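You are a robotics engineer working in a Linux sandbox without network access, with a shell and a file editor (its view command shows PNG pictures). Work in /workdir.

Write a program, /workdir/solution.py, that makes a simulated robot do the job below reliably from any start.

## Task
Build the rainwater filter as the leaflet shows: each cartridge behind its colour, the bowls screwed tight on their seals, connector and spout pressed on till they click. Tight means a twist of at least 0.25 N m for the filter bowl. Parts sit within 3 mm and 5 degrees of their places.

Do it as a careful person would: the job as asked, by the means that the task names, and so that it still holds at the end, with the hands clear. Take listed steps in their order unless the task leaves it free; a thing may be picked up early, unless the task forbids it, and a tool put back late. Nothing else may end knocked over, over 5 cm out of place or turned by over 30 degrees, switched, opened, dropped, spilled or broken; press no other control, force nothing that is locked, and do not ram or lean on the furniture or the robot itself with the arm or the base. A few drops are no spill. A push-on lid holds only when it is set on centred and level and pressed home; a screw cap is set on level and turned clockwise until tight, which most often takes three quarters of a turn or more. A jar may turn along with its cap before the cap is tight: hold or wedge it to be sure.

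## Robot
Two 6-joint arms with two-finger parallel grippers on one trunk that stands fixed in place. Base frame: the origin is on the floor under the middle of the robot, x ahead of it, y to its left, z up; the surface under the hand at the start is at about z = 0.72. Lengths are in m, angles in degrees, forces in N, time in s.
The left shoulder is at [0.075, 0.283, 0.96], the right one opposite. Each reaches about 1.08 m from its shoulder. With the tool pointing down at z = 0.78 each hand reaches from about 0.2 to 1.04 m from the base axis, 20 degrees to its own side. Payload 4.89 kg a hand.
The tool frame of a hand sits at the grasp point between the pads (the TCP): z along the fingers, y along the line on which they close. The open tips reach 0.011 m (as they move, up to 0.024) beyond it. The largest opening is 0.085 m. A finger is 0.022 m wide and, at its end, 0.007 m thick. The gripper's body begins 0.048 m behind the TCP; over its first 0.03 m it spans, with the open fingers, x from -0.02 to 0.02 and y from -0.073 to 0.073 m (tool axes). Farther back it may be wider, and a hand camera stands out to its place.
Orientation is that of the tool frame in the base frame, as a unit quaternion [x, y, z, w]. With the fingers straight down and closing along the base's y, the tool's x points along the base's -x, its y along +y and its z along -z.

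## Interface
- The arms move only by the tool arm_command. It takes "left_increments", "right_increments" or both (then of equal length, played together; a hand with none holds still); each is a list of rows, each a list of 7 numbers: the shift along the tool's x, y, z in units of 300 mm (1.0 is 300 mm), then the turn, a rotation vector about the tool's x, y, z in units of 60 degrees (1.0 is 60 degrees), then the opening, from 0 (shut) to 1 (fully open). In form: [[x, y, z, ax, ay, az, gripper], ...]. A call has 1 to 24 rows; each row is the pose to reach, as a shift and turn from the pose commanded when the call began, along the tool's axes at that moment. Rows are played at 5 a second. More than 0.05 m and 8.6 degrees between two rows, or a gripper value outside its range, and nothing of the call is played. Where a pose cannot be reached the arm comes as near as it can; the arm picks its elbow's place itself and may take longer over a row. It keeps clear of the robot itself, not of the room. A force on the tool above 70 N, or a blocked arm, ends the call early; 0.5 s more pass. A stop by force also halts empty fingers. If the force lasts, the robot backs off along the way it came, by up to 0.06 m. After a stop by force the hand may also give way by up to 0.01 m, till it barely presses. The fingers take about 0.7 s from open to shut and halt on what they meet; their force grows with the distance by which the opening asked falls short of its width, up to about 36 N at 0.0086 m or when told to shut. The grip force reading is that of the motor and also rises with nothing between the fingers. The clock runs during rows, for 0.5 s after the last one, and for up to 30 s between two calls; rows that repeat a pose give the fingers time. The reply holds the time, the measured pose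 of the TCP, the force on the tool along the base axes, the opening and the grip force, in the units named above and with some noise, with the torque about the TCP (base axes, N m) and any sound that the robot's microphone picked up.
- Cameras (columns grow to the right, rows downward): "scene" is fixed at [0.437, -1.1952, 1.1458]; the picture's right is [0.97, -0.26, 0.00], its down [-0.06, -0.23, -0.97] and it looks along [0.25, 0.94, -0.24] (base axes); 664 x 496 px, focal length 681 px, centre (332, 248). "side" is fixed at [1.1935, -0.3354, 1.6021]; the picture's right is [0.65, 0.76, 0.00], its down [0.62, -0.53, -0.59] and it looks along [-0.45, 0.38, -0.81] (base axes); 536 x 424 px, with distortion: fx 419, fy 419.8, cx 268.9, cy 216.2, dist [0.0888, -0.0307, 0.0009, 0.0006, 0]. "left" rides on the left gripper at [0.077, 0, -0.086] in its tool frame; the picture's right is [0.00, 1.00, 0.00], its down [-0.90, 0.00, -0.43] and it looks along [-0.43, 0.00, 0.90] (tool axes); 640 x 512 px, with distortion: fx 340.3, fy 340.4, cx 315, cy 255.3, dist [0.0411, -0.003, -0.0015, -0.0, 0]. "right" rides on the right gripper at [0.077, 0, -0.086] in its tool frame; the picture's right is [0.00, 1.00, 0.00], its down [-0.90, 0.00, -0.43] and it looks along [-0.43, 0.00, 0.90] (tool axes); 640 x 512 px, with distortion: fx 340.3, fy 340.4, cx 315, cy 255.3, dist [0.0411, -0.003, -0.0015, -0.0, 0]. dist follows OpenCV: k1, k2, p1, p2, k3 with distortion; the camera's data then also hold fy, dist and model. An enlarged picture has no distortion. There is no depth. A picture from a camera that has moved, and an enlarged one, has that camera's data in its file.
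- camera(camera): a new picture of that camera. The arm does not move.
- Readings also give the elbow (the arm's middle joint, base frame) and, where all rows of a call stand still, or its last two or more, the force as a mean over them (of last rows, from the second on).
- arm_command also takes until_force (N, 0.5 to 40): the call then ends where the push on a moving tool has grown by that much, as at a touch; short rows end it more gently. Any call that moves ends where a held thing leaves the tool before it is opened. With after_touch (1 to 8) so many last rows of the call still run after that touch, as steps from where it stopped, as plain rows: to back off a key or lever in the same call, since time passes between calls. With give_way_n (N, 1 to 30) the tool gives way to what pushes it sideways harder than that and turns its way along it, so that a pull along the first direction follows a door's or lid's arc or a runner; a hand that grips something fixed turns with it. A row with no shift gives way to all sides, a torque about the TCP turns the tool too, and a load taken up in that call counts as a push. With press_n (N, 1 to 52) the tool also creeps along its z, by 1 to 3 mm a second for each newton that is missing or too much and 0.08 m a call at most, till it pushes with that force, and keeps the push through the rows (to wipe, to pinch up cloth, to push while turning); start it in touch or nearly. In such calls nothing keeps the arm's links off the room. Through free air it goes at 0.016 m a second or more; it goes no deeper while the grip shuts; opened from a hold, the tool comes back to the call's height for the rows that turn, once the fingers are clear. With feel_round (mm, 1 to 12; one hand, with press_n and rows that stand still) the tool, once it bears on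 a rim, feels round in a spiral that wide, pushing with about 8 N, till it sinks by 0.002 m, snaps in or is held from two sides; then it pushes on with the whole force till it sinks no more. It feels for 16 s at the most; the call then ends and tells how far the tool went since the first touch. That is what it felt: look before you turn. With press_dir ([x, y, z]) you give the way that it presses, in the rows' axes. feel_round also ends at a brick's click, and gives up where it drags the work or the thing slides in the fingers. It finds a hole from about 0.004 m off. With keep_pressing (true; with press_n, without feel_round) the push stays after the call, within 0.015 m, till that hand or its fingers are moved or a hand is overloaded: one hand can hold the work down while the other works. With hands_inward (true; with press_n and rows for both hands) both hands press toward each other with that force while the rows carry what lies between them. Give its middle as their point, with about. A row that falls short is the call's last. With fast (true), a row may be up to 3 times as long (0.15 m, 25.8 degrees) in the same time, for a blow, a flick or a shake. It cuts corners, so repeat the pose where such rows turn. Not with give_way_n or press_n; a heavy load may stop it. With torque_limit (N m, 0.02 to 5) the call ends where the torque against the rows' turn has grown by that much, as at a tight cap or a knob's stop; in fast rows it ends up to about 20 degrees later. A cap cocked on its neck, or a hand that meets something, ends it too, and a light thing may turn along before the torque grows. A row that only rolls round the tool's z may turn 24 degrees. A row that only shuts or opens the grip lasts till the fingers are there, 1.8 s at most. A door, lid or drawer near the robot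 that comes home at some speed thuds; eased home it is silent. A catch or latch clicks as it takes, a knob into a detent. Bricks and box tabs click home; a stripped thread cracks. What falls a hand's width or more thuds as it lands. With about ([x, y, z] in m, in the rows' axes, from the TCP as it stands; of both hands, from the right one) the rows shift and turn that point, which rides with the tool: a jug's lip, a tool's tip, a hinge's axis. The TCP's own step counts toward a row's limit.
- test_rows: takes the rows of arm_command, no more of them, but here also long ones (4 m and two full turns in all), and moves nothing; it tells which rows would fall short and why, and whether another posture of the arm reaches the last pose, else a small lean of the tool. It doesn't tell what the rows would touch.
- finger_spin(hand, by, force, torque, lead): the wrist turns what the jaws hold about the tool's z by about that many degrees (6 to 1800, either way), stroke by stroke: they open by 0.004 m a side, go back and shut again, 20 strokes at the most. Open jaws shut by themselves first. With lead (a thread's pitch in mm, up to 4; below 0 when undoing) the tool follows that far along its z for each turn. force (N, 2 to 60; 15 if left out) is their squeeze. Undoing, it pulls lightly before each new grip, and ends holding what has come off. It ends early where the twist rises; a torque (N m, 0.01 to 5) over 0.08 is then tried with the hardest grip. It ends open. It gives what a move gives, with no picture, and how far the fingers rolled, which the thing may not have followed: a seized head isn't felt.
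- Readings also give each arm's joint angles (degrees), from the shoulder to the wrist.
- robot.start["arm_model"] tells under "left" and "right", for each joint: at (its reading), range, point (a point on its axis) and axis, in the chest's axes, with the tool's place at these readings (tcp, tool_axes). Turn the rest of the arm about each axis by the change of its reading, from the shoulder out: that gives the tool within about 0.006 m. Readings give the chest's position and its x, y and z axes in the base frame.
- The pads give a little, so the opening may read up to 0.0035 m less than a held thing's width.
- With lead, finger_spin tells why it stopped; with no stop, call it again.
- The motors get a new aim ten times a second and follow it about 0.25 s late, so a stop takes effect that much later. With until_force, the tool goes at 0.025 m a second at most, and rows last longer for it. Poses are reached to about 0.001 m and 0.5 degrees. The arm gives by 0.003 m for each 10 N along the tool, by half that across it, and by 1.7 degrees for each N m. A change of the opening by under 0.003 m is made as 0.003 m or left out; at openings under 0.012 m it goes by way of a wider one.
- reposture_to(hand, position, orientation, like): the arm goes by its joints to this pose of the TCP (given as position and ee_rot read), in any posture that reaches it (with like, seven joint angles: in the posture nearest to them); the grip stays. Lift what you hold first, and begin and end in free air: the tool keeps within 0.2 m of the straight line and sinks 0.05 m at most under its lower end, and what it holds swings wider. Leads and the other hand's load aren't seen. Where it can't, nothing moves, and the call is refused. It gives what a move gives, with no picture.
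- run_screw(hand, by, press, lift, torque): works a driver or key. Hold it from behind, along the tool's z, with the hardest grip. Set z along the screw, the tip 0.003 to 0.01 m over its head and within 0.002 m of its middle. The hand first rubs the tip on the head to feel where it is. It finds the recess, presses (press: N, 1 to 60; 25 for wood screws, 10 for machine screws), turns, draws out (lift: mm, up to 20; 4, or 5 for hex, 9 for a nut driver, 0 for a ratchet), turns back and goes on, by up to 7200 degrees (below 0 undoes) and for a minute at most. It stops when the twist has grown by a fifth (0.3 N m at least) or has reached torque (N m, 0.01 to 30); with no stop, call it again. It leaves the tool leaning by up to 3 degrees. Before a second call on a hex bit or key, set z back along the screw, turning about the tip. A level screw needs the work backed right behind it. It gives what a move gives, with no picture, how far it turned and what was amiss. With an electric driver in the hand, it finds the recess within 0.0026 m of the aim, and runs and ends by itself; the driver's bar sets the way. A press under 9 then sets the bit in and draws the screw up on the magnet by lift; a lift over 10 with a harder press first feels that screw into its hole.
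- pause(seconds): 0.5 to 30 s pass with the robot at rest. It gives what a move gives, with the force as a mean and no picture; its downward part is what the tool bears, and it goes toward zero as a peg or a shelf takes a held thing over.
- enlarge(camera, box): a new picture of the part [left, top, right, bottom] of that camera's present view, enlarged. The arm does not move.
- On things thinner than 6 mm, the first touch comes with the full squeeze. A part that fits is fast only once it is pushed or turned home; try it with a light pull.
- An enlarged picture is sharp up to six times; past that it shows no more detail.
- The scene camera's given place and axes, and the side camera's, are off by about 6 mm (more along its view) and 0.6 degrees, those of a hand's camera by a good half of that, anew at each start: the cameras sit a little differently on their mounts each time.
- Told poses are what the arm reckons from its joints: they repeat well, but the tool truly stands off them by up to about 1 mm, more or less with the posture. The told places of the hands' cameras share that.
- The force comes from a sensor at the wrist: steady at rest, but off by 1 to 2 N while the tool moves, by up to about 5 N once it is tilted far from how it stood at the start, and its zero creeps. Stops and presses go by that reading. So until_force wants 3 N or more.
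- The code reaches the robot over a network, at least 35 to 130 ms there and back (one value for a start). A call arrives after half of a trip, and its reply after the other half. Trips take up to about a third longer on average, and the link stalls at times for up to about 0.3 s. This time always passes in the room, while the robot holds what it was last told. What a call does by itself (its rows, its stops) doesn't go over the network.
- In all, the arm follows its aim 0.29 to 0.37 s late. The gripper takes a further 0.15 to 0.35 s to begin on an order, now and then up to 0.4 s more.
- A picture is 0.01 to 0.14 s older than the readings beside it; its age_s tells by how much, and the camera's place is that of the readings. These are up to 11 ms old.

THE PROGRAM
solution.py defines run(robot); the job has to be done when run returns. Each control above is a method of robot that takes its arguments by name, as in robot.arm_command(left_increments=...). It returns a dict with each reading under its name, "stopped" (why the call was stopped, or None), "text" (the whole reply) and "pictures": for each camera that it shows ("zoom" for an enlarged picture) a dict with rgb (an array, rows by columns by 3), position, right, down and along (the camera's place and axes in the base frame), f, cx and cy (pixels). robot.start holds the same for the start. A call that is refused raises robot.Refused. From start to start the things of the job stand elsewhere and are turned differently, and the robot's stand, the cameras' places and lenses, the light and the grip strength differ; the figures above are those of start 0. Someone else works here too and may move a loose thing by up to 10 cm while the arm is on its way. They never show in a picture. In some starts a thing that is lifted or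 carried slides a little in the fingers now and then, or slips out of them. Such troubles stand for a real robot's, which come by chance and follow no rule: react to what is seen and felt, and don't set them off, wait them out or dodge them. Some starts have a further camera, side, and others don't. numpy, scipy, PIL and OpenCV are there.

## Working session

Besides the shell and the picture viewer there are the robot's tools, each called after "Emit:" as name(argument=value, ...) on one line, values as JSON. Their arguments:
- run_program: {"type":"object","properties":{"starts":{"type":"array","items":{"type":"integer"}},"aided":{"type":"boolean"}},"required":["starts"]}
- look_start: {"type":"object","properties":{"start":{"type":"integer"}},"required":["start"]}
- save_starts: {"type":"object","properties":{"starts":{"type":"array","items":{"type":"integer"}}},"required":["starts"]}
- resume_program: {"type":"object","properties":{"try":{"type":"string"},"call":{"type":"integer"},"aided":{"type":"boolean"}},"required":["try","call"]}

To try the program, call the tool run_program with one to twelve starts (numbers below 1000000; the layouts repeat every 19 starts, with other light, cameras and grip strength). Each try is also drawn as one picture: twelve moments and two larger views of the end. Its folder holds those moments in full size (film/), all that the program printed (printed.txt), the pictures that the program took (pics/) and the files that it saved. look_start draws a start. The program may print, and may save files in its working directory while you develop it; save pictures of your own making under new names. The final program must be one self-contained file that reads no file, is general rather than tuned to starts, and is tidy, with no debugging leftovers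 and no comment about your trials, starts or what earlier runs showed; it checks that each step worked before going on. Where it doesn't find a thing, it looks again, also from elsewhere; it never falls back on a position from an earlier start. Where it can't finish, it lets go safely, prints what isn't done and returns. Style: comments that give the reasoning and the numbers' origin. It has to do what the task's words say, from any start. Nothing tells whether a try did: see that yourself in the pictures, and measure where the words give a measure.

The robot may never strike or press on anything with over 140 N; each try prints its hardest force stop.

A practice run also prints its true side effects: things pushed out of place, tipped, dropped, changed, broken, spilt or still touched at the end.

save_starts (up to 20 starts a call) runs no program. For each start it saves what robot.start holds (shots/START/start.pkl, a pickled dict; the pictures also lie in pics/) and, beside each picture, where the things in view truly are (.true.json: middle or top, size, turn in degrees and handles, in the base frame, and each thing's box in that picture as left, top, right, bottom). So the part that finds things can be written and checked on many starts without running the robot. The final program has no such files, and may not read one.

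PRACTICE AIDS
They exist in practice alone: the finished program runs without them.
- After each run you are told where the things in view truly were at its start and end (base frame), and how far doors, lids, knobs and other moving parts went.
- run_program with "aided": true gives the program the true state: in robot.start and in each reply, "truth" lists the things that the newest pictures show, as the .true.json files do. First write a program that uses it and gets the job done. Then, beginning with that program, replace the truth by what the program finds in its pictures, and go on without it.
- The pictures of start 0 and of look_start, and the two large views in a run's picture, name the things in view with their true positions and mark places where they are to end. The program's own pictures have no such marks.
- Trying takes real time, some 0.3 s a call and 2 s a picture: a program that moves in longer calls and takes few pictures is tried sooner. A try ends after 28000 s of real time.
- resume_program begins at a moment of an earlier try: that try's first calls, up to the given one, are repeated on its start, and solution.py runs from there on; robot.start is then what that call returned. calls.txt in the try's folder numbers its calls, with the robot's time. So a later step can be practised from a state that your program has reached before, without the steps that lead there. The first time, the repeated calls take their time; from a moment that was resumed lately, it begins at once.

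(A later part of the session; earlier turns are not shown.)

```bash
cd /workdir; sed -n 1,270p src/j_job.py
```

```text
# ---------------------------------------------------------------------------------------------
# The job
# ---------------------------------------------------------------------------------------------

# A goal is a pose on a thing or on the table, and the way of getting there. Its two heights are over that pose:
# where the part is let go, and where it comes clear of the neck, peg, cartridge or stub that it goes onto.
Goal = namedtuple("Goal", "T on way release entry")
Plan = namedtuple("Plan", "cost part origin goal hand grip spin")
HOVER, NEAR, RETREAT = 0.1, 0.045, 0.07  # how far back the hand looks twice before it grips, and goes after it lets go
PITCH, THREAD = 3 * MM, 1080  # a bowl sinks 3 mm a turn and meets its seal after three turns
TIGHT = 0.42  # N m: well over the 0.25 that are asked, given a reading that is good to 0.05
ATTEMPTS = 10


def on_table(T):
    return Goal(T, None, "set", 0, 0.02)


def strain(arm, poses):
    """What poses (..., k) that follow each other cost: a leaning tool, a rolled wrist and joints near their limits."""
    slack = arm.slack(poses).min(-1)
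    cost = 180 - tilt_of(poses[..., 0, :, :]) + abs(arm.angles(poses[..., 0, :, :])[..., 5]) / 15 + 2 * np.maximum(10 - slack, 0)
    return np.where(slack > 0, cost, np.inf)


class Job(Bench):
    def __init__(self, robot):
        super().__init__(robot)
        self.shunned = []  # tool poses at which something went wrong, so that a new attempt is a different one
        self.crowded = {}  # costs of poses that have been worked out for the move being planned

    def where(self, goal):
        return goal.on.T @ goal.T if goal.on else goal.T

    # Planning

    def plan(self, part, start, goal, bound=np.inf):
        """The best hand and grip to bring a part from a pose to a goal, if there is one that costs less than the bound."""
        table = grips(part.kind)
        G = np.array([grip.T for grip in table])
        spins = turn(EZ, [0] if part.kind == "spout" else ROUND)
        picks, places = start @ G, (self.where(goal) @ spins)[:, None] @ G
        low, high = goal.release, goal.entry + 0.02
        sinking = -8 * MM * (goal.way == "press")  # the fingers may slide that far under the push
        picks = np.stack([picks, backed(picks, NEAR / 2), backed(picks, NEAR), backed(picks, HOVER), shifted(picks, 0.04 * EZ)], -3)
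        places = np.stack([shifted(places, height * EZ) for height in (low + sinking, (low + high) / 2, high)]
                          + [backed(shifted(places, low * EZ), RETREAT)], -3)
        best = None
        for hand in self.able():
            whole, room = self.room(hand, part), self.room(hand, part)
            whole.scene = join(room.scene, SHAPES[part.kind].at(start))
            costs = strain(hand.arm, picks) + 1.5 * strain(hand.arm, places) + [grip.cost for grip in table] + 15 * (hand is not self.hand)
            for T in self.shunned:
                for poses in (picks[..., 0, :, :], places[..., 0, :, :]):
                    distance, angle = gap(T, poses)
                    costs = costs + 25 * ((distance < 0.03) & (angle < 25))

            def crowding(poses, grip, load, target):
                """The cost of passing close to things, or of not seeing the target."""
                around, opening = (room, grip.width + 2 * MM) if load else (whole, grip.opening)
                clear = around.clearance(poses[0], opening)[0]
                if clear > 0:
                    clear = min(clear, around.clearance(poses[1:4], opening).min() + MM,
                                room.clearance(poses[0], grip.width)[0], room.clearance(poses[2], grip.width, load)[0] + MM)
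                eye = (poses[2] @ hand.mount)[:3, 3]
                hidden = room.scene.cast(eye, unit(target - eye)[None])[0][0] < np.linalg.norm(target - eye) - 0.025
                return 3 * max(0, 6 - clear / MM) + 10 * hidden if clear > 0 else np.inf

            for flat in np.argsort(costs, axis=None):
                s, g = divmod(flat, len(table))
                cost, grip = costs[s, g], table[g]
                if cost >= bound:
                    break
                if not sound(part.kind, g, goal.way == "press"):
                    continue
                ends = {(hand.side, part, grip.opening, bool(load), (poses[:2].round(4) + 0).tobytes()): (poses, grip, load, target)
                        for poses, load, target in ((picks[g], None, picks[g, 0, :3, 3]),
                                                    (places[s, g], (part.kind, inverse(grip.T)), self.where(goal)[:3, 3]))}
                for key in sorted(ends, key=lambda key: key not in self.crowded):
                    if cost < bound and key not in self.crowded:
                        self.crowded[key] = crowding(*ends[key])
                    cost += self.crowded.get(key, 0)
                if cost < bound:
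                    bound, best = cost, Plan(cost, part, start, goal, hand, grip, spins[s])
        return best

    def clearings(self, part, stance, headings):
        """Free places on the table for a part, 0.1 m apart, those nearest to it first."""
        ground, others = np.r_[self.ground, self.starts], self.scene(part)
        edges = ConvexHull(ground[:, :2]).equations
        spots = grid(*(np.arange(low, high, 0.04) for low, high in zip(ground.min(0)[:2], ground.max(0)[:2])), [0])
        poses = (pose(spots)[:, None] @ turn(EZ, headings) @ stance).reshape(-1, 4, 4)
        points, free = part_body(part.kind).centres, np.zeros((0, 4, 4))
        for T in sorted(poses, key=lambda T: np.linalg.norm(T[:3, 3] - part.T[:3, 3])):
            placed, (distance, angle) = carry(T, points), gap(T, free)
            if (not ((distance < 0.1) & (angle < 20)).any() and (placed[:, :2] @ edges[:, :2].T + edges[:, 2]).max() < 0
                    and others.distances(placed).min() > 0.025):
                free = np.r_[free, T[None]]
                yield on_table(T)

    def waysides(self, part):
        """Where a part can be put in order to take a better hold of it, or to have it out of the way."""
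        if part.kind != "spout":
            return itertools.islice(self.clearings(part, raised_by(0), [0]), 16)
        lying = itertools.islice(self.clearings(part, flat_spout(np.copysign(1, part.T[2, 1])), ROUND[::2]), 160)
        return [*lying, *(Goal(pose(0.012 * EZ) @ turn(EZ, angle), self.stand, "slide", 0, 0.018) for angle in ROUND[::2] if self.stand.sure)]

    def choose(self, kind, goal):
        """The next move toward a goal: straight there if that can be done, else by way of another place."""
        parts = [thing for thing in self.things if thing.kind == kind and thing.seat is None]
        if not any(part.sure for part in parts):
            self.seek(parts[0])
        parts = [part for part in parts if part.sure]
        self.crowded, best, bound = {}, None, np.inf
        for part in parts:
            if not self.lying_on(part):
                best = self.plan(part, part.T, goal, best.cost if best else np.inf) or best
        if best:
            return best
        for part in parts:
            for burden in self.lying_on(part):
                if best := next(filter(None, (self.plan(burden, burden.T, stop) for stop in self.waysides(burden))), None):
                    return best
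            # The spout can also stand on its outlet, not yet pressed, while the hand changes its grip.
            turned = [goal._replace(T=goal.T @ turn(EZ, angle), way="slide") for angle in range(-120, 121, 20) if kind == "spout"]
            stops, targets = turned + list(self.waysides(part)), [goal]
            for _ in range(3):  # backward from the goal: by way of one stop, then of two, then of three
                onward = []
                for stop in stops:
                    standing = shifted(self.where(stop), stop.release * EZ)
                    if second := next(filter(None, (self.plan(part, standing, target, bound) for target in targets)), None):
                        onward.append(stop)
                        if first := self.plan(part, part.T, stop, bound - second.cost):
                            best, bound = first, first.cost + second.cost
                            if targets[0] is not goal:
                                break
                if best:
                    return best
                stops, targets = [stop for stop in stops if not any(stop is other for other in onward)], onward[:8]
        for part in parts:
            part.lose()  # perhaps it was seen wrongly
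        raise Trouble("no hand can bring it there")

    def lying_on(self, part):
        """The loose parts that would be lifted along with this one."""
        points = carry(part.T, part_body(part.kind).points)
        above = np.concatenate([points + height * EZ for height in (0.006, 0.012, 0.018)])
        return [thing for thing in self.things[1:] if thing.sure and thing.seat is None and thing is not part and thing.kind not in AIDS
                and thing.shape.distances(above).min() < min(-MM, thing.shape.distances(points - 0.006 * EZ).min())]

    # Taking and bringing

    def take(self, plan):
        """The part is measured twice on the way in, and must still be there before the fingers shut."""
        part, hand, grip = plan.part, plan.hand, plan.grip
        self.travel(hand, backed(part.T @ grip.T, HOVER), grip.opening)
        view = hand.snap()
        self.measure(part, view)
        self.review(view, part)
        hand.line(backed(part.T @ grip.T, NEAR))
        self.measure(part, hand.snap())
        distance, angle = gap(plan.origin, part.T)
        target = part.T @ grip.T
        if distance > 8 * MM or angle > 10 or self.room(hand).clearance(target, grip.opening)[0] < -1.5 * MM:
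            raise Trouble("it lies otherwise than was thought")
        hand.line(backed(target, NEAR - 5 * MM))
        if hand.feel(backed(target, -grip.spare)) and (inverse(hand.measured) @ target)[2, 3] > 2.5 * MM:
            self.shunned.append(target)
            part.lose()
            raise Trouble("the fingers touched something on the way in")
        share, points = agreement(part.shape, self.scene(part), [hand.snap()])
        if points > 20 and share < 0.3:
            part.lose()
            raise Trouble(f"the {part.kind} is not between the fingers")
        hand.grip(0)
        if not -4 * MM < hand.width - grip.width < 3 * MM or hand.width < 3 * MM:
            self.shunned.append(target)
            hand.grip(grip.opening)
            part.lose()
            raise Trouble("the fingers did not close on it")
        # The shutting fingers have centred the part between them.
        off = (inverse(hand.measured) @ target)[1, 3]
        hand.load, hand.hold = part, pose([0, -off, 0]) @ inverse(hand.measured) @ part.T
        part.views = []
        hand.line(shifted(hand.aim, 0.04 * EZ), step=0.015)

    def measure_hold(self, hand, view):
        """A part may have slid along the pads or swung between them; across them it can't move."""
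        part = hand.load
        pads = backed(hand.measured, -0.015)
        freedom = twists(pads, (2, 0.3, 2), (0.3, 1.5, 0.3))
        if part.kind == "spout":
            freedom = np.r_[freedom, twists(part.T, (0, 0, 0), (0, 0, 3))]
        T, quality, weight = fit(SHAPES[part.kind], part.T, freedom, self.scene(part), [view], 5 * MM)
        if weight > 15 and quality > GONE:
            part.T, hand.hold = T, inverse(hand.measured) @ T

    def bring(self, plan):
        """Just over its goal the part is measured together with the base, so that the camera's errors cancel."""
        part, goal, hand = plan.part, plan.goal, plan.hand
        target = lambda height: shifted(self.where(goal) @ plan.spin @ inverse(hand.hold), height * EZ)
        for _ in range(2):
            self.travel(hand, target(goal.entry + 0.02))
            view = hand.snap()
            if goal.on:
                self.measure(goal.on, view)
            self.measure_hold(hand, view if part.kind not in ("connector", "spout") else hand.snap(part.T[:3, 3] + 0.03 * EZ, 0.05))
            hand.line(target(goal.entry + 0.008))
            if self.lower(hand, goal, target):
                break
            hand.line(target(goal.entry + 0.02), step=0.01)
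        else:
            self.shunned.append(target(0))
            raise Trouble("it does not go on")
        hand.load = None
        part.T = shifted(self.where(goal) @ plan.spin, goal.release * (goal.way in ("screw", "slide")) * EZ)
        hand.grip(plan.grip.width + 5.2 * MM)  # no wider than needed: inside a seal the finger has the peg at its back
        hand.line(backed(hand.aim, RETREAT), step=0.015)

    def lower(self, hand, goal, target):
        """Tells whether the part went down to where it is let go."""
        left = lambda: hand.measured[2, 3] - target(0)[2, 3]
        hand.sounds = ""
        if goal.way in ("drop", "screw"):
            # A seal is let go where the inner finger meets the top of the neck, and drops round it.
            hand.feel(target(goal.release - 5 * MM), step=3 * MM)
            return left() < goal.release + 4 * MM
        if not self.slide_on(hand, goal, target, left):
            return False
        if goal.way == "press":
            hand.load.clicked = self.press_home(hand)
            return hand.load.clicked
        if goal.way == "slide":
            hand.press(11, 10)  # enough for the stub's friction, too little for the click
        elif left() > goal.release:
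            hand.feel(target(goal.release - 4 * MM))
        return left() < goal.release + 4 * MM

    def slide_on(self, hand, goal, target, left):
        """A hole finds its peg or stub from 1 mm off. If the part stops on the rim it is lifted and tried nearby,
        most of all along the camera's line of sight, where the measurement is least sure."""
        ahead = unit((hand.aim @ hand.mount)[:3, 2] * [1, 1, 0])
        for forward, aside in sorted(grid(range(-3, 4), (0, -1, 1)), key=lambda steps: np.hypot(*steps * [1, 1.6]))[:15]:
            shift = 1.2 * MM * (forward * ahead + aside * np.cross(EZ, ahead))
            hand.line(shifted(target(goal.entry + 3 * MM), shift), step=5 * MM)
            if hand.feel(shifted(target(goal.entry - 6 * MM), shift), step=2.5 * MM):
                hand.press(7, 6)
            if left() < goal.entry - 4 * MM:
                return True
            hand.line(shifted(hand.aim, (goal.entry + 3 * MM - left()) * EZ), step=5 * MM)
        return False

    @staticmethod
    def press_home(hand):
        """Push fits take up to 24 N. The click tells that one is home; if none is heard, it must stand a pull
        that is harder than the stub's friction."""
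        for force in (28, 34, 40):
            hand.press(force, 14)
            if "snap" in hand.sounds or "click" in hand.sounds:
                return True
        hand.press(1, 8)
        return hand.feel(shifted(hand.aim, 8 * MM * EZ), 12, MM)

    # Seeing that a part sits in its place

    def occupant(self, kind, goal):
        """The part that has reached a goal, if any: a seal counts once it is round its peg, a push fit once it has clicked."""
        for part in self.things:
```

```bash
cd /workdir; sed -n 270,520p src/j_job.py; cat src/e_see.py
```

```text
        for part in self.things:
            if part.kind == kind and part.sure and (part.clicked or goal.way != "press"):
                off = (inverse(self.where(goal)) @ part.T)[:3, 3]
                if np.hypot(*off[:2]) < 0.022 and off[2] < 0.02 if kind == "seal" else (
                        np.hypot(*off[:2]) < 5 * MM and off[2] < goal.release + 4 * MM and tilt_of(part.T) < 6):
                    return part

    def finish(self, part, goal):
        if goal.way == "drop":
            self.settle_seal(part, goal)
        elif part.seat is None and goal.way != "press":
            self.measure(part, self.look(part.middle, 0.2))
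            if self.occupant(part.kind, goal) is not part:
                raise Trouble("it does not sit in its place")
        if part.seat is None:
            part.seat = shifted(goal.T, goal.release * (goal.way == "screw") * EZ)
            self.update(self.base, self.base.T)
        if goal.way == "screw":
            self.screw(part)

    def seal_pose(self, seal, home, view):
        """Seated, or leaning on the neck in any direction? The pose that explains the most red pixels wins."""
        shape, others, red = SHAPES["seal"], self.scene(seal), list(PAINTS).index("red")
        leaning = [home @ turn(EZ, angle) @ pose([off * MM, 0, high * MM]) @ turn(EY, tilt)
                   for off, high, tilt in ((2, 8, 16), (10, 11, 22)) for angle in ROUND[::3]]
        poses = [fit(shape, T, twists(T, (4, 4, 2), (5, 5, 0)), others, [view], 5 * MM)[0] for T in (home, *leaning)]
        side = np.arange(-48, 49, 1.5)
        points = carry(home, grid(side, side, [8]) * MM)
        seen = likeness(sample(view.colours, view.project(points)), [red]) > 0.4
        drawn = [render(join(shape.at(T), others, view.screen), view.eye, points)[2] == red for T in poses]
        overlaps = [(mask & seen).sum() / max((mask | seen).sum(), 1) for mask in drawn]
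        if max(overlaps) < 0.35:
            seal.lose()
            raise Trouble("it is not on its neck")
        return poses[np.argmax(overlaps)]

    def settle_seal(self, seal, goal):
        """A seal has under 1 mm of play on its neck, and often stays leaning on the edge. If it is off centre
        a fingertip pushes its low side in; if it is wedged, one presses its high side down to the neck's top."""
        pressed = False
        for _ in range(6):
            view = self.look(self.where(goal)[:3, 3], 0.2)
            self.measure(self.base, view)
            home = self.where(goal)
            seal.T = self.seal_pose(seal, home, view)
            off = seal.T[:3, 3] - home[:3, 3]
            if tilt_of(seal.T) < 5 and np.linalg.norm(off) < 3 * MM:
                return
            low = unit((off + 0.05 * seal.T[:3, 2]) * [1, 1, 0])
            pressed = off @ low < 4 * MM and not pressed
            # The shut tips are 14 mm thick, the seal's rim is 30 mm from its middle, the neck's top 16 mm over its seat.
            if pressed:
                self.poke(seal, home[:3, 3] - 0.026 * low + 0.027 * EZ, -0.016 * EZ, low, 12)
            else:
                start = 0.041 + max(off @ low, 0)
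                self.poke(seal, home[:3, 3] + start * low + 1.2 * MM * EZ, (0.035 - start) * low, low, 3)
        raise Trouble("it stays leaning on its neck")

    def poke(self, part, start, stroke, facing, force):
        """The shut fingertips go down to a point, and from there along a stroke until they push with the force."""
        options = grid(heading(facing) + np.array([90, -90, 70, -70, 110, -110]), (0, 8, -8, 16, -16))
        poses = backed(pose(start, pointing(*options.T)), tip_reach(0))
        poses = shifted(poses, 0.011 * abs(np.sin(np.radians(options[:, 1:]))) * EZ)  # leaning, a tip's corner is lower
        choices = []
        for hand in self.able():
            room = self.room(hand, part)
            costs = strain(hand.arm, np.stack([poses, backed(poses, NEAR)], 1)) + abs(abs(wrap(options[:, 0] - heading(facing))) - 90)
            choices += [(cost + 15 * (hand is not self.hand) - 5 * min(clear / MM, 0), hand, T)
                        for cost, T, clear in zip(costs, poses, room.clearance(shifted(poses, 2 * MM * EZ), 0))]
        cost, hand, T = min(choices, key=lambda choice: choice[0])
        if cost == np.inf:
            raise Trouble("no hand can reach it")
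        self.travel(hand, backed(T, NEAR), 0)
        hand.feel(T)
        hand.feel(shifted(hand.aim, stroke), force, 1.5 * MM)
        hand.line(shifted(hand.aim, -2 * MM * unit(stroke)))
        hand.line(backed(hand.aim, NEAR))

    # Screwing

    def plan_strokes(self, bowl):
        """The hand and grip that can turn a bowl farthest at a time, where such a stroke begins, and its angle."""
        angles, options = np.arange(0, -720, -6), []
        for hand, lean in itertools.product(self.able(), (0, 8, -8, 16, -16, 24, -24)):
            grip = grips_at(pose([0, 0, 0.107]), 58, 68, [0], [lean], [9])[0]
            poses = bowl.T @ turn(EZ, angles[:60]) @ grip.T
            free = np.minimum(hand.arm.slack(poses), hand.arm.slack(backed(poses, NEAR))) > 1
            lowest = shifted(poses[free], -PITCH * (THREAD - bowl.turned) / 360 * EZ)
            if free.any():
                free[free] = self.room(hand, bowl).clearance(lowest, grip.opening) > 0
            run = 0
            for i, is_free in enumerate(np.r_[free, free]):
                run = min(run + 1, 56) * is_free
                sweep = 6 * (run - 1)
                options.append((sweep / (1 + abs(lean) / 10) * (1 if hand is self.hand else 0.6), hand, grip, angles[i] + sweep, sweep))
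        _, hand, grip, first, sweep = max(options, key=lambda option: option[0])
        if sweep < 30:
            raise Trouble("no hand has room to turn it")
        return hand, grip, first, sweep

    def screw(self, bowl):
        hand, grip, first, sweep = self.plan_strokes(bowl)
        start = lambda: bowl.T @ turn(EZ, first) @ grip.T
        quick = 23 if tilt_of(grip.T) > 179 else 7.5  # only a pure roll may take 24 degrees a row

        def stroke(angle, pace, pitch=PITCH, **options):
            """Turns the hand clockwise about the bowl's axis, sinking with the thread."""
            angles = np.linspace(0, angle, int(np.ceil(abs(angle) / pace)) + 1)[1:]
            before = hand.aim @ inverse(grip.T)
            poses = before @ pose(-pitch / 360 * angles[:, None] * EZ, spin(EZ, -angles)) @ grip.T
            stopped = hand.play(np.r_[poses, poses[[-1]]], **options)
            done = angle + wrap(-heading((inverse(before) @ hand.measured @ inverse(grip.T))[:3, 0]) - angle)
            done -= 360 * (done > angle + 10)
            if pitch:
                bowl.turned += done
                bowl.seat = shifted(bowl.seat, -pitch * done / 360 * EZ)
                self.update(self.base, self.base.T)
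            return stopped, done

        def regrip(back):
            """Gives the torque's reading with the fingers open."""
            hand.grip(grip.opening)
            if back:
                stroke(-back, quick, 0)
            hand.line(start())
            zero = hand.reading("torque")[2]
            hand.grip(0)
            if abs(hand.width - grip.width) > 4 * MM:
                raise Trouble("the fingers did not close on it")
            return zero

        self.travel(hand, backed(start(), NEAR), grip.opening)
        self.measure(self.base, hand.snap())
        if hand.feel(start()):
            raise Trouble("the fingers touched something on the way in")
        used, snug = 0, False
        regrip(0)
        while not snug:
            if bowl.turned > THREAD + 540:
                raise Trouble("its thread does not bite")
            if used > sweep - 15:
                regrip(used)
                used = 0
            # A stop takes 0.3 s and the twist rises by 0.07 N m a degree, so the last quarter turn is made slowly.
            free = THREAD - 90 - bowl.turned
            angle, pace = (min(sweep - used, free), quick) if free > 10 else (min(sweep - used, 66), 3)
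            snug, done = stroke(angle, pace, torque_limit=0.15 if pace == 3 else 0.25)
            used += done
        zero = regrip(used)
        for _ in range(min(20, sweep // 2)):
            stroke(1.5, 1)
            if hand.reading("torque")[2] - zero > TIGHT:
                break
        else:
            raise Trouble("the twist does not rise")
        hand.grip(grip.opening)
        hand.line(backed(hand.aim, NEAR))
        if bowl.turned < THREAD - 180:
            raise Trouble("it jammed before it reached its seal")

    # The steps

    def put_down(self, plan):
        """A part that is still held goes back to where it came from, or else to any free place."""
        hand, part = plan.hand, plan.part
        for goal in itertools.chain([on_table(plan.origin)], self.waysides(part)):
            spins = turn(EZ, [0] if part.kind == "spout" or goal.T is plan.origin else ROUND)
            tools = self.where(goal) @ spins @ inverse(hand.hold)
            costs = strain(hand.arm, np.stack([tools, shifted(tools, 0.04 * EZ), backed(tools, RETREAT)], 1))
            best = np.argmin(costs)
            if costs[best] < np.inf and self.room(hand).clearance(tools[best], hand.width)[0] > -3 * MM:
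                try:
                    return self.bring(plan._replace(goal=goal, spin=spins[best]))
                except Trouble:
                    if not hand.load:
                        raise
        raise Trouble("there is no place to put it down")

    def recover(self, plan):
        """Leaves the hand empty and clear of things."""
        hand = self.hand
        if hand.load:
            self.put_down(plan)
        if hand.aim[2, 3] < TABLE + 0.25:
            if hand.opening < hand.width + 3 * MM and hand.width > 3 * MM:
                hand.grip(hand.width + 0.01)
            back = backed(hand.aim, 0.04)
            hand.line(back if hand.arm.slack(back) > 0 else self.room(hand).raised(hand.aim, hand.aim[2, 3] + 0.04), step=0.015)

    def mount(self, kind, goal):
        plan = None
        for _ in range(ATTEMPTS):
            try:
                if not self.hand.load:
                    self.catch_up()
                    if not self.occupant(kind, goal):
                        plan = self.choose(kind, goal)
                        self.take(plan)
                if self.hand.load:
                    self.bring(plan)
                    if plan.goal is not goal:
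                        self.measure(plan.part, self.look(plan.part.middle, 0.2))
                if part := self.occupant(kind, goal):
                    return self.finish(part, goal)
            except Trouble as trouble:
                print(f"{kind}: {trouble}")
                try:
                    self.recover(plan)
                except Trouble as second:
                    print(f"{kind}: {second}")
        raise Trouble(f"the {kind} could not be fitted")

    def steps(self, colours):
        """The leaflet's steps. Within each the far necks come first, so that no hand leans over what it has just built."""
        def on_base(x, z, way, release, entry):
            return Goal(pose([x * MM, 0, z * MM]), self.base, way, release * MM, entry * MM)

        necks = sorted(zip(NECKS, colours), key=lambda neck: -np.linalg.norm(carry(self.base.T, neck[0] * MM * EX[None])))
        return ([(f"the seal at the {colour} label", "seal", on_base(x, 29.5, "drop", 21, 40)) for x, colour in necks]
                + [(f"the {colour} cartridge", f"{colour} cartridge", on_base(x, 48, "set", 0, 20)) for x, colour in necks]
                + [(f"the bowl at the {colour} label", "bowl", on_base(x, 35, "screw", 9, 113)) for x, colour in necks]
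                + [("the hose connector", "connector", on_base(-PORT, 35, "press", 4, 18)),
                   ("the spout", "spout", on_base(PORT, 35, "press", 4, 18))])


def run(robot):
    job = Job(robot)
    undone = ["the whole filter"]
    try:
        job.survey()
        if not job.base.sure:
            job.seek(job.base)
        steps = job.steps(job.read_labels())
        undone = [name for name, _, _ in steps]
        for name, kind, goal in steps:
            job.mount(kind, goal)
            undone.remove(name)
    except Trouble as trouble:
        print(f"giving up: {trouble}")
    try:
        job.park()
    except Trouble as trouble:
        print(f"the hand stays where it is: {trouble}")
    print("not done: " + ", ".join(undone) if undone else "the filter is built")


# ---------------------------------------------------------------------------------------------
# Measuring a thing: its model's edges are laid onto the edges in the pictures
# ---------------------------------------------------------------------------------------------

PALETTE = np.array(list(PAINTS.values()))
CHROME, HAND, HOLE = (list(PAINTS).index(paint) for paint in ("chrome", "hand", "hole"))
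WINDOW = np.arange(-4.5, 5)  # the steps across an edge at which model and picture are compared


def in_sight(scene, eye, points, slack=0.01):
    """The solids that lie in the cone from the eye round these points."""
    rays = unit(points - eye)
    middle = unit(rays.mean(0))
    toward = scene.frames[:, :3, 3] - eye
    distance = np.linalg.norm(toward, axis=1)
    size = np.arcsin(np.minimum(1, (np.linalg.norm(scene.halves, axis=1) + slack) / distance))
    return scene[np.arccos(np.clip(toward @ middle / distance, -1, 1)) < size + np.arccos(np.clip((rays @ middle).min(), -1, 1))]


def render(scene, eye, points):
    """Colour, distance and paint of what should be seen toward each point; behind all things lies the wood."""
    rays = unit(points - eye)
    scene = in_sight(scene, eye, points)
    depth, solid, normal = scene.cast(eye, rays)
    hit = np.isfinite(depth)
    paint = np.r_[scene.paints, 0][np.where(hit, solid, -1)]
    up, side, red, blue, _ = PALETTE[paint].T
    lit = np.where(hit, np.clip(normal[:, 2], 0, 1), 1)
    # Chrome is bright where it mirrors the sky, and dull and wood-coloured where it mirrors the table.
    sky = (rays - 2 * (rays * normal).sum(1, keepdims=True) * normal)[:, 2]
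    lit = np.where(paint == CHROME, np.interp(sky, [-1, 0.1, 0.45, 0.85], [-0.22, 0.13, 0.36, 1.07]), lit)
    hue = np.where(paint == CHROME, np.interp(sky, [-0.8, 0.5], [-0.3, 1]), 1)
    return np.stack([side + lit * (up - side), hue * red, hue * blue], -1), depth, paint


class Edges:
    """Short cuts across a shape's visible edges in one view, each matched with the picture at many offsets."""

    def __init__(self, shape, others, view, tolerance):
        distance = np.linalg.norm(shape.frames[:, :3, 3].mean(0) - view.eye)
        spacing = max(3 * distance / view.focal[0], shape.halves.max(1).sum() / 80, 1.5 * MM)
        points, tangents, radii = shape.outline(view.eye, spacing)
        scene = join(shape, others, view.screen)
        distance = np.linalg.norm(points - view.eye, axis=1)
        seen = view.inside(view.project(points), 8) & (np.linalg.norm(np.cross(tangents, unit(points - view.eye)), axis=1) > 0.25)
        if seen.any():
            seen[seen] = render(scene, view.eye, points[seen])[1] > (distance - 4 * radii - 1.5 * MM)[seen]
        points, tangents, radii, distance = points[seen], tangents[seen], radii[seen], distance[seen]
        self.points, self.across = points, unit(np.cross(tangents, points - view.eye))
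        self.steps = np.maximum(np.maximum(distance / view.focal[0], radii / 3), 0.25 * MM)
        reach = int(min(25, tolerance / np.median(self.steps) + 2)) if len(points) else 2
        self.offsets = np.arange(-reach, reach + 1)
        self.scores, self.clear = np.zeros((0, len(self.offsets))), np.zeros(0)
        if len(points):
            self._compare(scene, view)

    def _cuts(self, steps):
        return self.points[:, None] + (self.steps[:, None] * steps)[..., None] * self.across[:, None]

    def _compare(self, scene, view):
        colours, _, paints = render(scene, view.eye, self._cuts(WINDOW).reshape(-1, 3))
        expected = tones(colours).reshape(-1, len(WINDOW), 3) @ np.eye(3)
        expected -= expected.mean(1, keepdims=True)
        contrast = np.sqrt((expected ** 2).sum((1, 2)) / len(WINDOW))
        keep = (contrast > 0.1) & (paints.reshape(-1, len(WINDOW)) != HAND).all(1)
        self.points, self.across, self.steps = self.points[keep], self.across[keep], self.steps[keep]
        expected, contrast = expected[keep], contrast[keep]
        seen = sample(view.tones, view.project(self._cuts(np.arange(WINDOW[0] + self.offsets[0], WINDOW[-1] + self.offsets[-1] + 1))))
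        seen = np.lib.stride_tricks.sliding_window_view(seen, len(WINDOW), axis=1)
        seen = seen - seen.mean(-1, keepdims=True)
        # A correlation, damped where the picture has far less contrast than there should be: that is grain.
        self.scores = (np.einsum("nwc,nocw->no", expected, seen) / len(WINDOW) / contrast[:, None]
                       / np.sqrt((seen ** 2).mean(-1).sum(-1) + (0.3 * contrast[:, None]) ** 2))
        self.clear = np.minimum(contrast / 0.3, 1)

    def best(self, guess, spread):
        """For each cut the offset (m) and the score of the best match near the guess."""
        off = (self.offsets * self.steps[:, None] - guess[:, None]) / (spread + 1.5 * self.steps[:, None])
        peak = np.pad((self.scores[:, 1:-1] >= self.scores[:, :-2]) & (self.scores[:, 1:-1] > self.scores[:, 2:]), [(0, 0), (1, 1)])
        rated = np.where(peak, np.maximum(self.scores, 0) * np.exp(-off ** 2 / 4), 0)
        each, index = np.arange(len(rated)), np.clip(rated.argmax(1), 1, len(self.offsets) - 2)
        before, at, after = (self.scores[each, index + k] for k in (-1, 0, 1))
        fraction = np.clip((after - before) / np.maximum(4 * at - 2 * before - 2 * after, 1e-6), -0.5, 0.5)
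        return (self.offsets[index] + fraction) * self.steps, np.where(rated.max(1) > 0, at, 0)


def resemblance(shape, others, views, tolerance):
    """How well (0 to 1) a shape's edges show in the pictures as it stands: a quick test of many guesses."""
    found = [Edges(shape, others, view, tolerance) for view in views]
    return sum(e.best(0 * e.steps, tolerance)[1] @ e.clear for e in found) / (sum(e.clear.sum() for e in found) + 5)


def twists(frame, shifts, turns):
    """Ways in which a thing may be off: shifts (mm) along, and turns (degrees) about, a frame's axes."""
    axes = frame[:3, :3].T
    spins = axes * np.radians(turns)[:, None]
    return np.r_[np.c_[axes * np.array(shifts)[:, None] * MM, 0 * axes], np.c_[np.cross(frame[:3, 3], spins), spins]]


def fit(shape, T, freedom, others, views, tolerance):
    """Refines a pose that is good to about the tolerance. Gives it with the match's quality (0 to 1) and weight."""
    total = np.zeros(len(freedom))
    for spread in [tolerance / 2 ** k for k in range(5) if tolerance / 2 ** k > 1.4 * MM] + [MM]:
        found = [e for e in (Edges(shape.at(T), others, view, spread) for view in views) if len(e.points)]
        if not found:
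            return T, 0, 0
        points, across, steps, clear = (np.concatenate([getattr(e, name) for e in found]) for name in ("points", "across", "steps", "clear"))
        slopes = np.c_[across, np.cross(points, across)] @ freedom.T
        cuts = np.cumsum([len(e.points) for e in found])[:-1]
        lows = shape.at(T).lowest()
        rises = np.c_[np.broadcast_to(EZ, lows.shape), np.cross(lows, EZ)] @ freedom.T
        change = np.zeros(len(freedom))
        for share in (1, 0.7, 0.5, 0.35, 0.25):
            guess = slopes @ change
            offsets, scores = np.concatenate([e.best(g, share * spread) for e, g in zip(found, np.split(guess, cuts))], axis=1)
            # Neighbouring cuts share their errors, so each counts as good to 2 steps + 0.5 mm only.
            weights = clear * scores ** 3 / (2 * steps + 0.5 * MM) ** 2 / (1 + ((offsets - guess) / (share * spread + 0.7 * steps)) ** 2)
            # What would reach into the table is pulled back up to it.
            sunk = (lows[:, 2] + rises @ change < TABLE - MM) / (0.3 * MM) ** 2
            rows, weights, wanted = np.r_[slopes, rises], np.r_[weights, sunk], np.r_[offsets, TABLE - 1.1 * MM - lows[:, 2]]
            change = np.linalg.solve((rows.T * weights) @ rows + np.eye(len(freedom)), (rows.T * weights) @ wanted - total)
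        total += change
        T = screwed(change @ freedom, T)
    agree = scores * np.exp(-((offsets - slopes @ change) / (steps + 0.7 * MM)) ** 2 / 2)
    return T, np.average(agree, weights=clear), clear.sum()


def screwed(twist, T):
    """The pose after a small motion, given as the speed of the base frame's origin and a rotation vector."""
    position = T[:3, 3] + twist[:3] + np.cross(twist[3:], T[:3, 3])
    return pose(position, cv2.Rodrigues(twist[3:])[0] @ T[:3, :3])
```

```bash
cd /workdir; ls runs | tail -12; cat lg.sh; cat mock.py; cat /tmp/m6.py; cat src/z_dev.py; ls runs/024_start194 | head -40
```

```text
023_start190
023_start191
023_start194
023_start195
023_start200
023_start202
024_start190
024_start191
024_start194
024_start195
024_start200
024_start202
#!/bin/bash
# lg.sh start from to [pattern to drop]
d=$(ls -d /workdir/runs/*_start$1 | tail -1)
awk -v a=$2 -v b=$3 '$1+0>=a && $1+0<=b' $d/log.txt | grep -vE "${4:-\. camera}" | sed -E 's/ +/ /g; s/\[ /[/g; s/ yaw -?0.0//; s/ tilt 0.0//; s/\|h0.0 t0.0//; s/until_force/uf/; s/the force on the tool changed by as much as was asked/TOUCH/; s/stopped: //; s/ Tz-?0.0[0-3]//' | cut -c1-${W:-170}
# offline planning on saved survey states: mock.py start...
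import sys,os,glob,time,pickle
os.makedirs('/tmp/mk',exist_ok=True)
ARGS=sys.argv[1:]
MODS=('a_head','b_arm','c_shapes','c_models','d_view','e_see','f_search','g_hand','h_plan','i_bench','j_job')
for m in MODS: exec(compile(open(f'/workdir/src/{m}.py').read(),m,'exec'))
z=open('/workdir/src/z_dev.py').read(); exec(z[:z.index('_print=print')]); exec(z[z.index('def _load'):z.index('def _step')])
class Rb:
    class Refused(Exception): pass
    start=None
S=dict(rows=0,calls=0)
def play(h,poses,opening=None,**o):
    h.opening=h.opening if opening is None else opening
    P=np.r_[h.aim[None],poses]; d,a=gap(P[:-1],P[1:])
    if d.max()>0.05 or a.max()>8.6: print('   STEP',d.max(),a.max())
    if h.arm.slack(poses).min()<-3: print('   SLACK',h.arm.slack(poses).min(),h.arm.angles(poses)[h.arm.slack(poses).argmin()])
    h.aim=poses[-1]; S['rows']+=len(poses); S['calls']+=1
    h.reply=dict(h.reply); h.reply[h.side+'_position']=h.aim[:3,3]; h.reply[h.side+'_ee_rot']=Rotation.from_matrix(h.aim[:3,:3]).as_quat(); h.reply[h.side+'_width']=h.opening or S['w']
    if h.load: h.load.T=h.measured@h.hold
    return False
Hand.play=play; Hand.snap=lambda h,*a:None
Bench.measure=Bench.review=Job.measure_hold=lambda *a,**k:None
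agreement=lambda *a:(1,100)
def lower(s,hand,goal,target):
    hand.line(target(goal.release)); hand.load.clicked=goal.way=='press'; return True
Job.lower=lower
def settle_seal(s,seal,goal):
    s.look(s.where(goal)[:3,3],0.2)
Job.settle_seal=settle_seal
def screw(s,b):
    t=time.time(); hand,grip,first,sweep=s.plan_strokes(b); s.travel(hand,backed(b.T@turn(EZ,first)@grip.T,NEAR),grip.opening); S['line']+=' [%s%.0f/%d]'%(hand.side[0],180-tilt_of(grip.T),sweep); b.seat=shifted(b.seat,-0.009*EZ); s.update(s.base,s.base.T)
Job.screw=screw; ATTEMPTS=5
def catch_up(s):
    if any(t.missed for t in s.things): raise Trouble("missed")
Bench.catch_up=catch_up
_ch=Job.choose
def choose(s,k,g):
    t=time.time(); p=_ch(s,k,g); S['w']=p.grip.width; T=s.where(p.goal)@p.spin@p.grip.T
    S['line']+=' %s:%s%.0f(%.0f,%.0f)%s%s'%(p.part.kind[:3],p.hand.side[0],p.cost,180-tilt_of(p.part.T@p.grip.T),180-tilt_of(T),'' if p.goal is g else '>'+(p.goal.on.kind if p.goal.on else 'set'),' t%.0f'%(time.time()-t) if time.time()-t>3 else '')
    if k=='spout': S['line']+=' G'+_P(p.grip.T)
    return p
Job.choose=choose
def load(a):
    d=sorted(x for x in glob.glob('/workdir/runs/*_start%s'%a) if glob.glob(x+'/state_*'))[-1]; f=min(glob.glob(d+'/state_*.pkl'),key=lambda f:int(f.split('_')[-1][:-4]))
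    job=_load(Rb(),f)
    for t in job.things:
        if t.kind=='seal' and tilt_of(t.T)<3 and t.T[2,3]>0.728: t.T=pose([*t.T[:2,3],0.733])
    return job
if __name__=='__main__':
  for a in ARGS:
    job=load(a); S.update(line='',rows=0,calls=0); t=time.time()
    try:
        for name,kind,goal in job.steps(job.colours): job.mount(kind,goal)
        job.park()
    except Trouble as e: S['line']+=' FAIL %s'%e
    print(a,int(a)%19,S['line'],'rows',S['rows'],'cpu %.0f'%(time.time()-t),flush=True)
def built(a,upto=10):
    job=load(a); S.update(line='',rows=0,calls=0); steps=job.steps(job.colours)
    for name,kind,goal in steps[:upto]:
        part=[t for t in job.things if t.kind==kind and t.seat is None][0]; part.seat=goal.T; part.clicked=True
    job.update(job.base,job.base.T)
    for h in job.hands: h.aim=ready_pose(h.arm)
    return job,steps
import sys; A=sys.argv[1:]; sys.argv=sys.argv[:1]; __name__='x'
exec(open('/workdir/mock.py').read())
for a in A:
    job,steps=built(a,9); t=time.time()
    for x in job.things: x.clicked=False
    try:
        for name,kind,goal in steps[9:]: job.mount(kind,goal)
        job.park()
    except Trouble as e: S['line']+=' FAIL %s'%e
    print(a,int(a)%19,S['line'],'cpu %.0f'%(time.time()-t),flush=True)
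import time,pickle,traceback,json,os,copy,resource
np.set_printoptions(suppress=True,linewidth=170,precision=1)
class _D: n=0; clock=0; log=None; truth=None; cpu=0; job=None; depth=0; rec=[]
def _L(*a):
    _D.log.write('%4d %5.0f '%(_D.n,_D.clock)+' '.join(str(x) for x in a)+'\n'); _D.log.flush()
def _P(T): return 'None' if T is None else '(%.1f %.1f %.1f|h%.1f t%.1f)'%(*(T[:3,3]*1e3),heading(T[:3,0]),tilt_of(T))
_print=print
def print(*a): _print(*a); _L('PRINT',*a)
class _Robot:
    def __init__(s,r): s.r=r; s.start=r.start; s.Refused=r.Refused
    def __getattr__(s,name):
        f=getattr(s.r,name)
        def g(**kw):
            cpu=time.process_time()-_D.cpu
            try: rep=f(**kw)
            except s.Refused as e: _D.n+=1; _L('REFUSED',e); raise
            _D.cpu=time.process_time(); _D.n+=1; _D.clock=rep.get('clock',_D.clock)
            pickle.dump((_D.n,name,kw,{k:({c:{a:b for a,b in p.items() if a!='rgb'} for c,p in v.items()} if k=='pictures' else v) for k,v in rep.items()}),_D.calls); _D.calls.flush()
            if rep.get('truth') is not None: _D.truth=rep['truth']
            if name=='arm_command':
                side=[k for k in kw if 'increments' in k][0].split('_')[0]; rows=kw[side+'_increments']
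                extra=[l for l in rep['text'].split('\n') if not l.startswith(('left','right','chest','clock')) and l.strip()]
                T=pose(rep[side+'_position'],Rotation.from_quat(rep[side+'_ee_rot']).as_matrix())
                _L('   .',side[0],len(rows),{k:v for k,v in kw.items() if 'incr' not in k and k!='press_dir'} or '',_P(T),'w%.1f'%(rep[side+'_width']*1e3),'F',np.array(rep[side+'_ft_force']),'Tz%.2f'%rep[side+'_torque'][2],'cpu%.1f'%cpu if cpu>0.5 else '',' | '.join(extra)[:260].replace('the force on the tool changed by as much as was asked','TOUCH').replace('; the commanded pose is now the measured one',''))
            else: _L('   .',name,kw.get('camera'),'cpu%.1f'%cpu if cpu>0.5 else '')
            return rep
        return g
_NAMES={'filter base':'base','bowl seal':'seal','filter bowl':'bowl','hose connector':'connector','swivel spout':'spout','seal rest':'rest','spout stand':'stand','filter leaflet':'leaflet'}
def _err(kind,T,truth=None):
    truth=truth or _D.truth
    if not truth or T is None: return ''
    P=carry(T,SHAPES[kind].skin(0.004)) if kind not in _err.c else carry(T,_err.c[kind])
    if kind not in _err.c: _err.c[kind]=SHAPES[kind].skin(0.004)
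    Q=_err.c[kind]; c=carry(T,((Q.min(0)+Q.max(0))/2)[None])[0]
    if kind=='connector': c=carry(T,np.array([[0,0,0.0285]]))[0]
    ts=[t for t in truth if _NAMES.get(t['name'],t['name'])==kind]
    if not ts: return 'err ?'
    t=min(ts,key=lambda t:np.linalg.norm(c-t['centre']))
    return 'err %s yaw %.1f tilt %.1f'%((c-t['centre'])*1e3,wrap(heading(T[:3,0])-t['yaw']) if kind in('base','spout','rest') else 0,t['tilt'])
_err.c={}
def _wrap(cls,name,before=None,after=None):
    f=getattr(cls,name)
    def g(self,*a,**k):
        if before: before(self,*a,**k)
        r=f(self,*a,**k)
        if after: after(self,r,*a,**k)
        return r
    setattr(cls,name,g)
def _snapped(h,v,*a): v.n=_D.n; v.truth=_D.truth
_wrap(Hand,'snap',after=_snapped)
def _sh(s): return (s.frames,s.halves,s.forms,s.paints)
_fit=fit
def fit(shape,T,freedom,others,views,tolerance):
    if len(freedom)==6 and abs(np.linalg.norm(freedom[0,:3])-0.004)<1e-6 and tilt_of(T)>1: return _fit(shape,T,freedom,others,views,tolerance)
    r=_fit(shape,T,freedom,others,views,tolerance); kind=[k for k in SHAPES if SHAPES[k] is shape][0]
    pickle.dump(dict(n=_D.n,kind=kind,T0=T,freedom=freedom,others=_sh(others),tol=tolerance,r=r,truth=getattr(views[0],'truth',None),
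        views=[(v.n,v.side,v.T,v.focal,v.centre,v.dist,_sh(v.screen),_D.job.hands[HANDS.index(v.side)].tint) for v in views]),_D.fits); _D.fits.flush()
    _D.lastfit=r
    return r
_refine=refine
def refine(kind,T,others,views,tol):
    r=_refine(kind,T,others,views,tol); _L('      refine',kind,[v.n for v in views],'rating %.2f'%r[1],'moved',(r[0][:3,3]-T[:3,3])*1e3,_P(r[0]),_err(kind,r[0],views[0].truth)); return r
_wrap(Bench,'find',after=lambda s,r,t,*a,**k:_L('  find',t.kind,r,_P(t.T),_err(t.kind,t.T) if r else ''))
_wrap(Bench,'seek',before=lambda s,t:_L('  seek',t.kind))
_wrap(Bench,'read_labels',after=lambda s,r:_L('labels',r,_P(s.base.T),_err('base',s.base.T)))
_wrap(Job,'measure_hold',before=lambda s,h,v:setattr(_D,'h',h.load.T),after=lambda s,r,h,v:_L('  hold',h.load.kind,'q%.2f w%.0f'%_D.lastfit[1:],'moved',(h.load.T[:3,3]-_D.h[:3,3])*1e3,_P(h.load.T),_err(h.load.kind,h.load.T)))
_wrap(Job,'seal_pose',after=lambda s,r,p,home,v:_L('  sealpose','off',(r[:3,3]-home[:3,3])*1e3,'tilt %.1f'%tilt_of(r),_err('seal',r)))
_wrap(Job,'finish',after=lambda s,r,p,g:_L('  DONE',p.kind,p.turned,_err(p.kind,p.T)))
_wrap(Job,'poke',before=lambda s,p,a,b,c,f:_L('  POKE',f))
_wrap(Job,'choose',after=lambda s,p,k,g:_L('PLAN',p.part.kind,_P(p.part.T),p.hand.side,'cost %.0f'%p.cost,'grip',_P(p.grip.T),'way',p.goal.way,'final' if p.goal is g else _P(s.where(p.goal))))
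_wrap(Job,'plan_strokes',after=lambda s,r,b:_L('STROKES',r[0].side,'lean %.0f'%(180-tilt_of(r[1].T)),r[2:]))
def _save(job,name):
    j=copy.copy(job); j.hands=[copy.copy(h) for h in job.hands]; j.things=[copy.copy(t) for t in job.things]
    for h in j.hands: h.robot=None; h.reply={k:v for k,v in h.reply.items() if k!='pictures'}; h.load=None
    for t in j.things: t.views=[]
    d=dict(job.__dict__); d.update(hands=[h.__dict__|{'arm':None} for h in j.hands],things=[t.__dict__ for t in j.things],base=None,hand=job.hands.index(job.hand),n=_D.n)
    pickle.dump({k:v for k,v in d.items() if k not in('crowded','robot','stand')},open(name,'wb'))
def _load(robot,name):
    d=pickle.load(open(name,'rb')); now=robot.start; robot.start=pickle.load(open(os.path.dirname(name)+'/start.pkl','rb')); job=Job(robot)
    for h,x in zip(job.hands,d.pop('hands')): h.__dict__.update({k:v for k,v in x.items() if k not in('robot','arm')})
    for t,x in zip(job.things,d.pop('things')): t.__dict__.update(x)
    job.hand=job.hands[d.pop('hand')]; d.pop('base'); d.pop('stand',0); _D.n=d.pop('n'); job.__dict__.update(d)
    if not len(job.ground): job.ground=np.concatenate([carry(t.T,part_body(t.kind).centres) for t in job.things if t.sure])
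    return job
def _step(job,kind,goal):
    _L('==== STEP',kind,'x',goal.T[0,3],'mem',resource.getrusage(0).ru_maxrss//1024); _save(job,'state_%d.pkl'%_D.n)
_wrap(Job,'mount',before=_step)
_wrap(Job,'__init__',after=lambda s,r,*a:setattr(_D,'job',s))
_wrap(Job,'steps',before=lambda s,c:setattr(s,'colours',c))
_run=run
def run(robot):
    _D.log=open('log.txt','w'); _D.fits=open('fits.pkl','wb'); _D.calls=open('calls.pkl','wb'); _D.cpu=time.process_time(); robot=_Robot(robot); t=time.time()
    try:
        if DEV_MODE[0]=='exp':
            experiment(robot)
        elif DEV_MODE[0]=='resume':
            job=_load(robot,DEV_MODE[1]); pickle.dump(robot.start,open('start.pkl','wb'))
            steps=job.steps(job.colours)
            for name,kind,goal in steps[int(DEV_MODE[2]):int(DEV_MODE[3])]: job.mount(kind,goal)
            job.park()
        else:
            pickle.dump(robot.start,open('start.pkl','wb'))
            if DEV_MODE[0]=='survey':
                job=Job(robot); job.survey(); job.steps(job.read_labels()); job.catch_up(); _save(job,'state_%d.pkl'%_D.n)
                for x in job.things: _L('THING',x.kind,x.sure,_P(x.T),_err(x.kind,x.T,robot.start.get('truth')))
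            else: _run(robot)
    except Exception: _L(traceback.format_exc()); _print(traceback.format_exc()[-600:])
    _L('END real %.0f cpu %.0f'%(time.time()-t,time.process_time()))
calls.pkl
calls.txt
film
film.png
fits.pkl
log.txt
pics
printed.txt
solution.py
start.pkl
state_118.pkl
state_139.pkl
state_160.pkl
state_224.pkl
state_306.pkl
state_32.pkl
state_369.pkl
state_390.pkl
state_59.pkl
state_78.pkl
state_97.pkl
```

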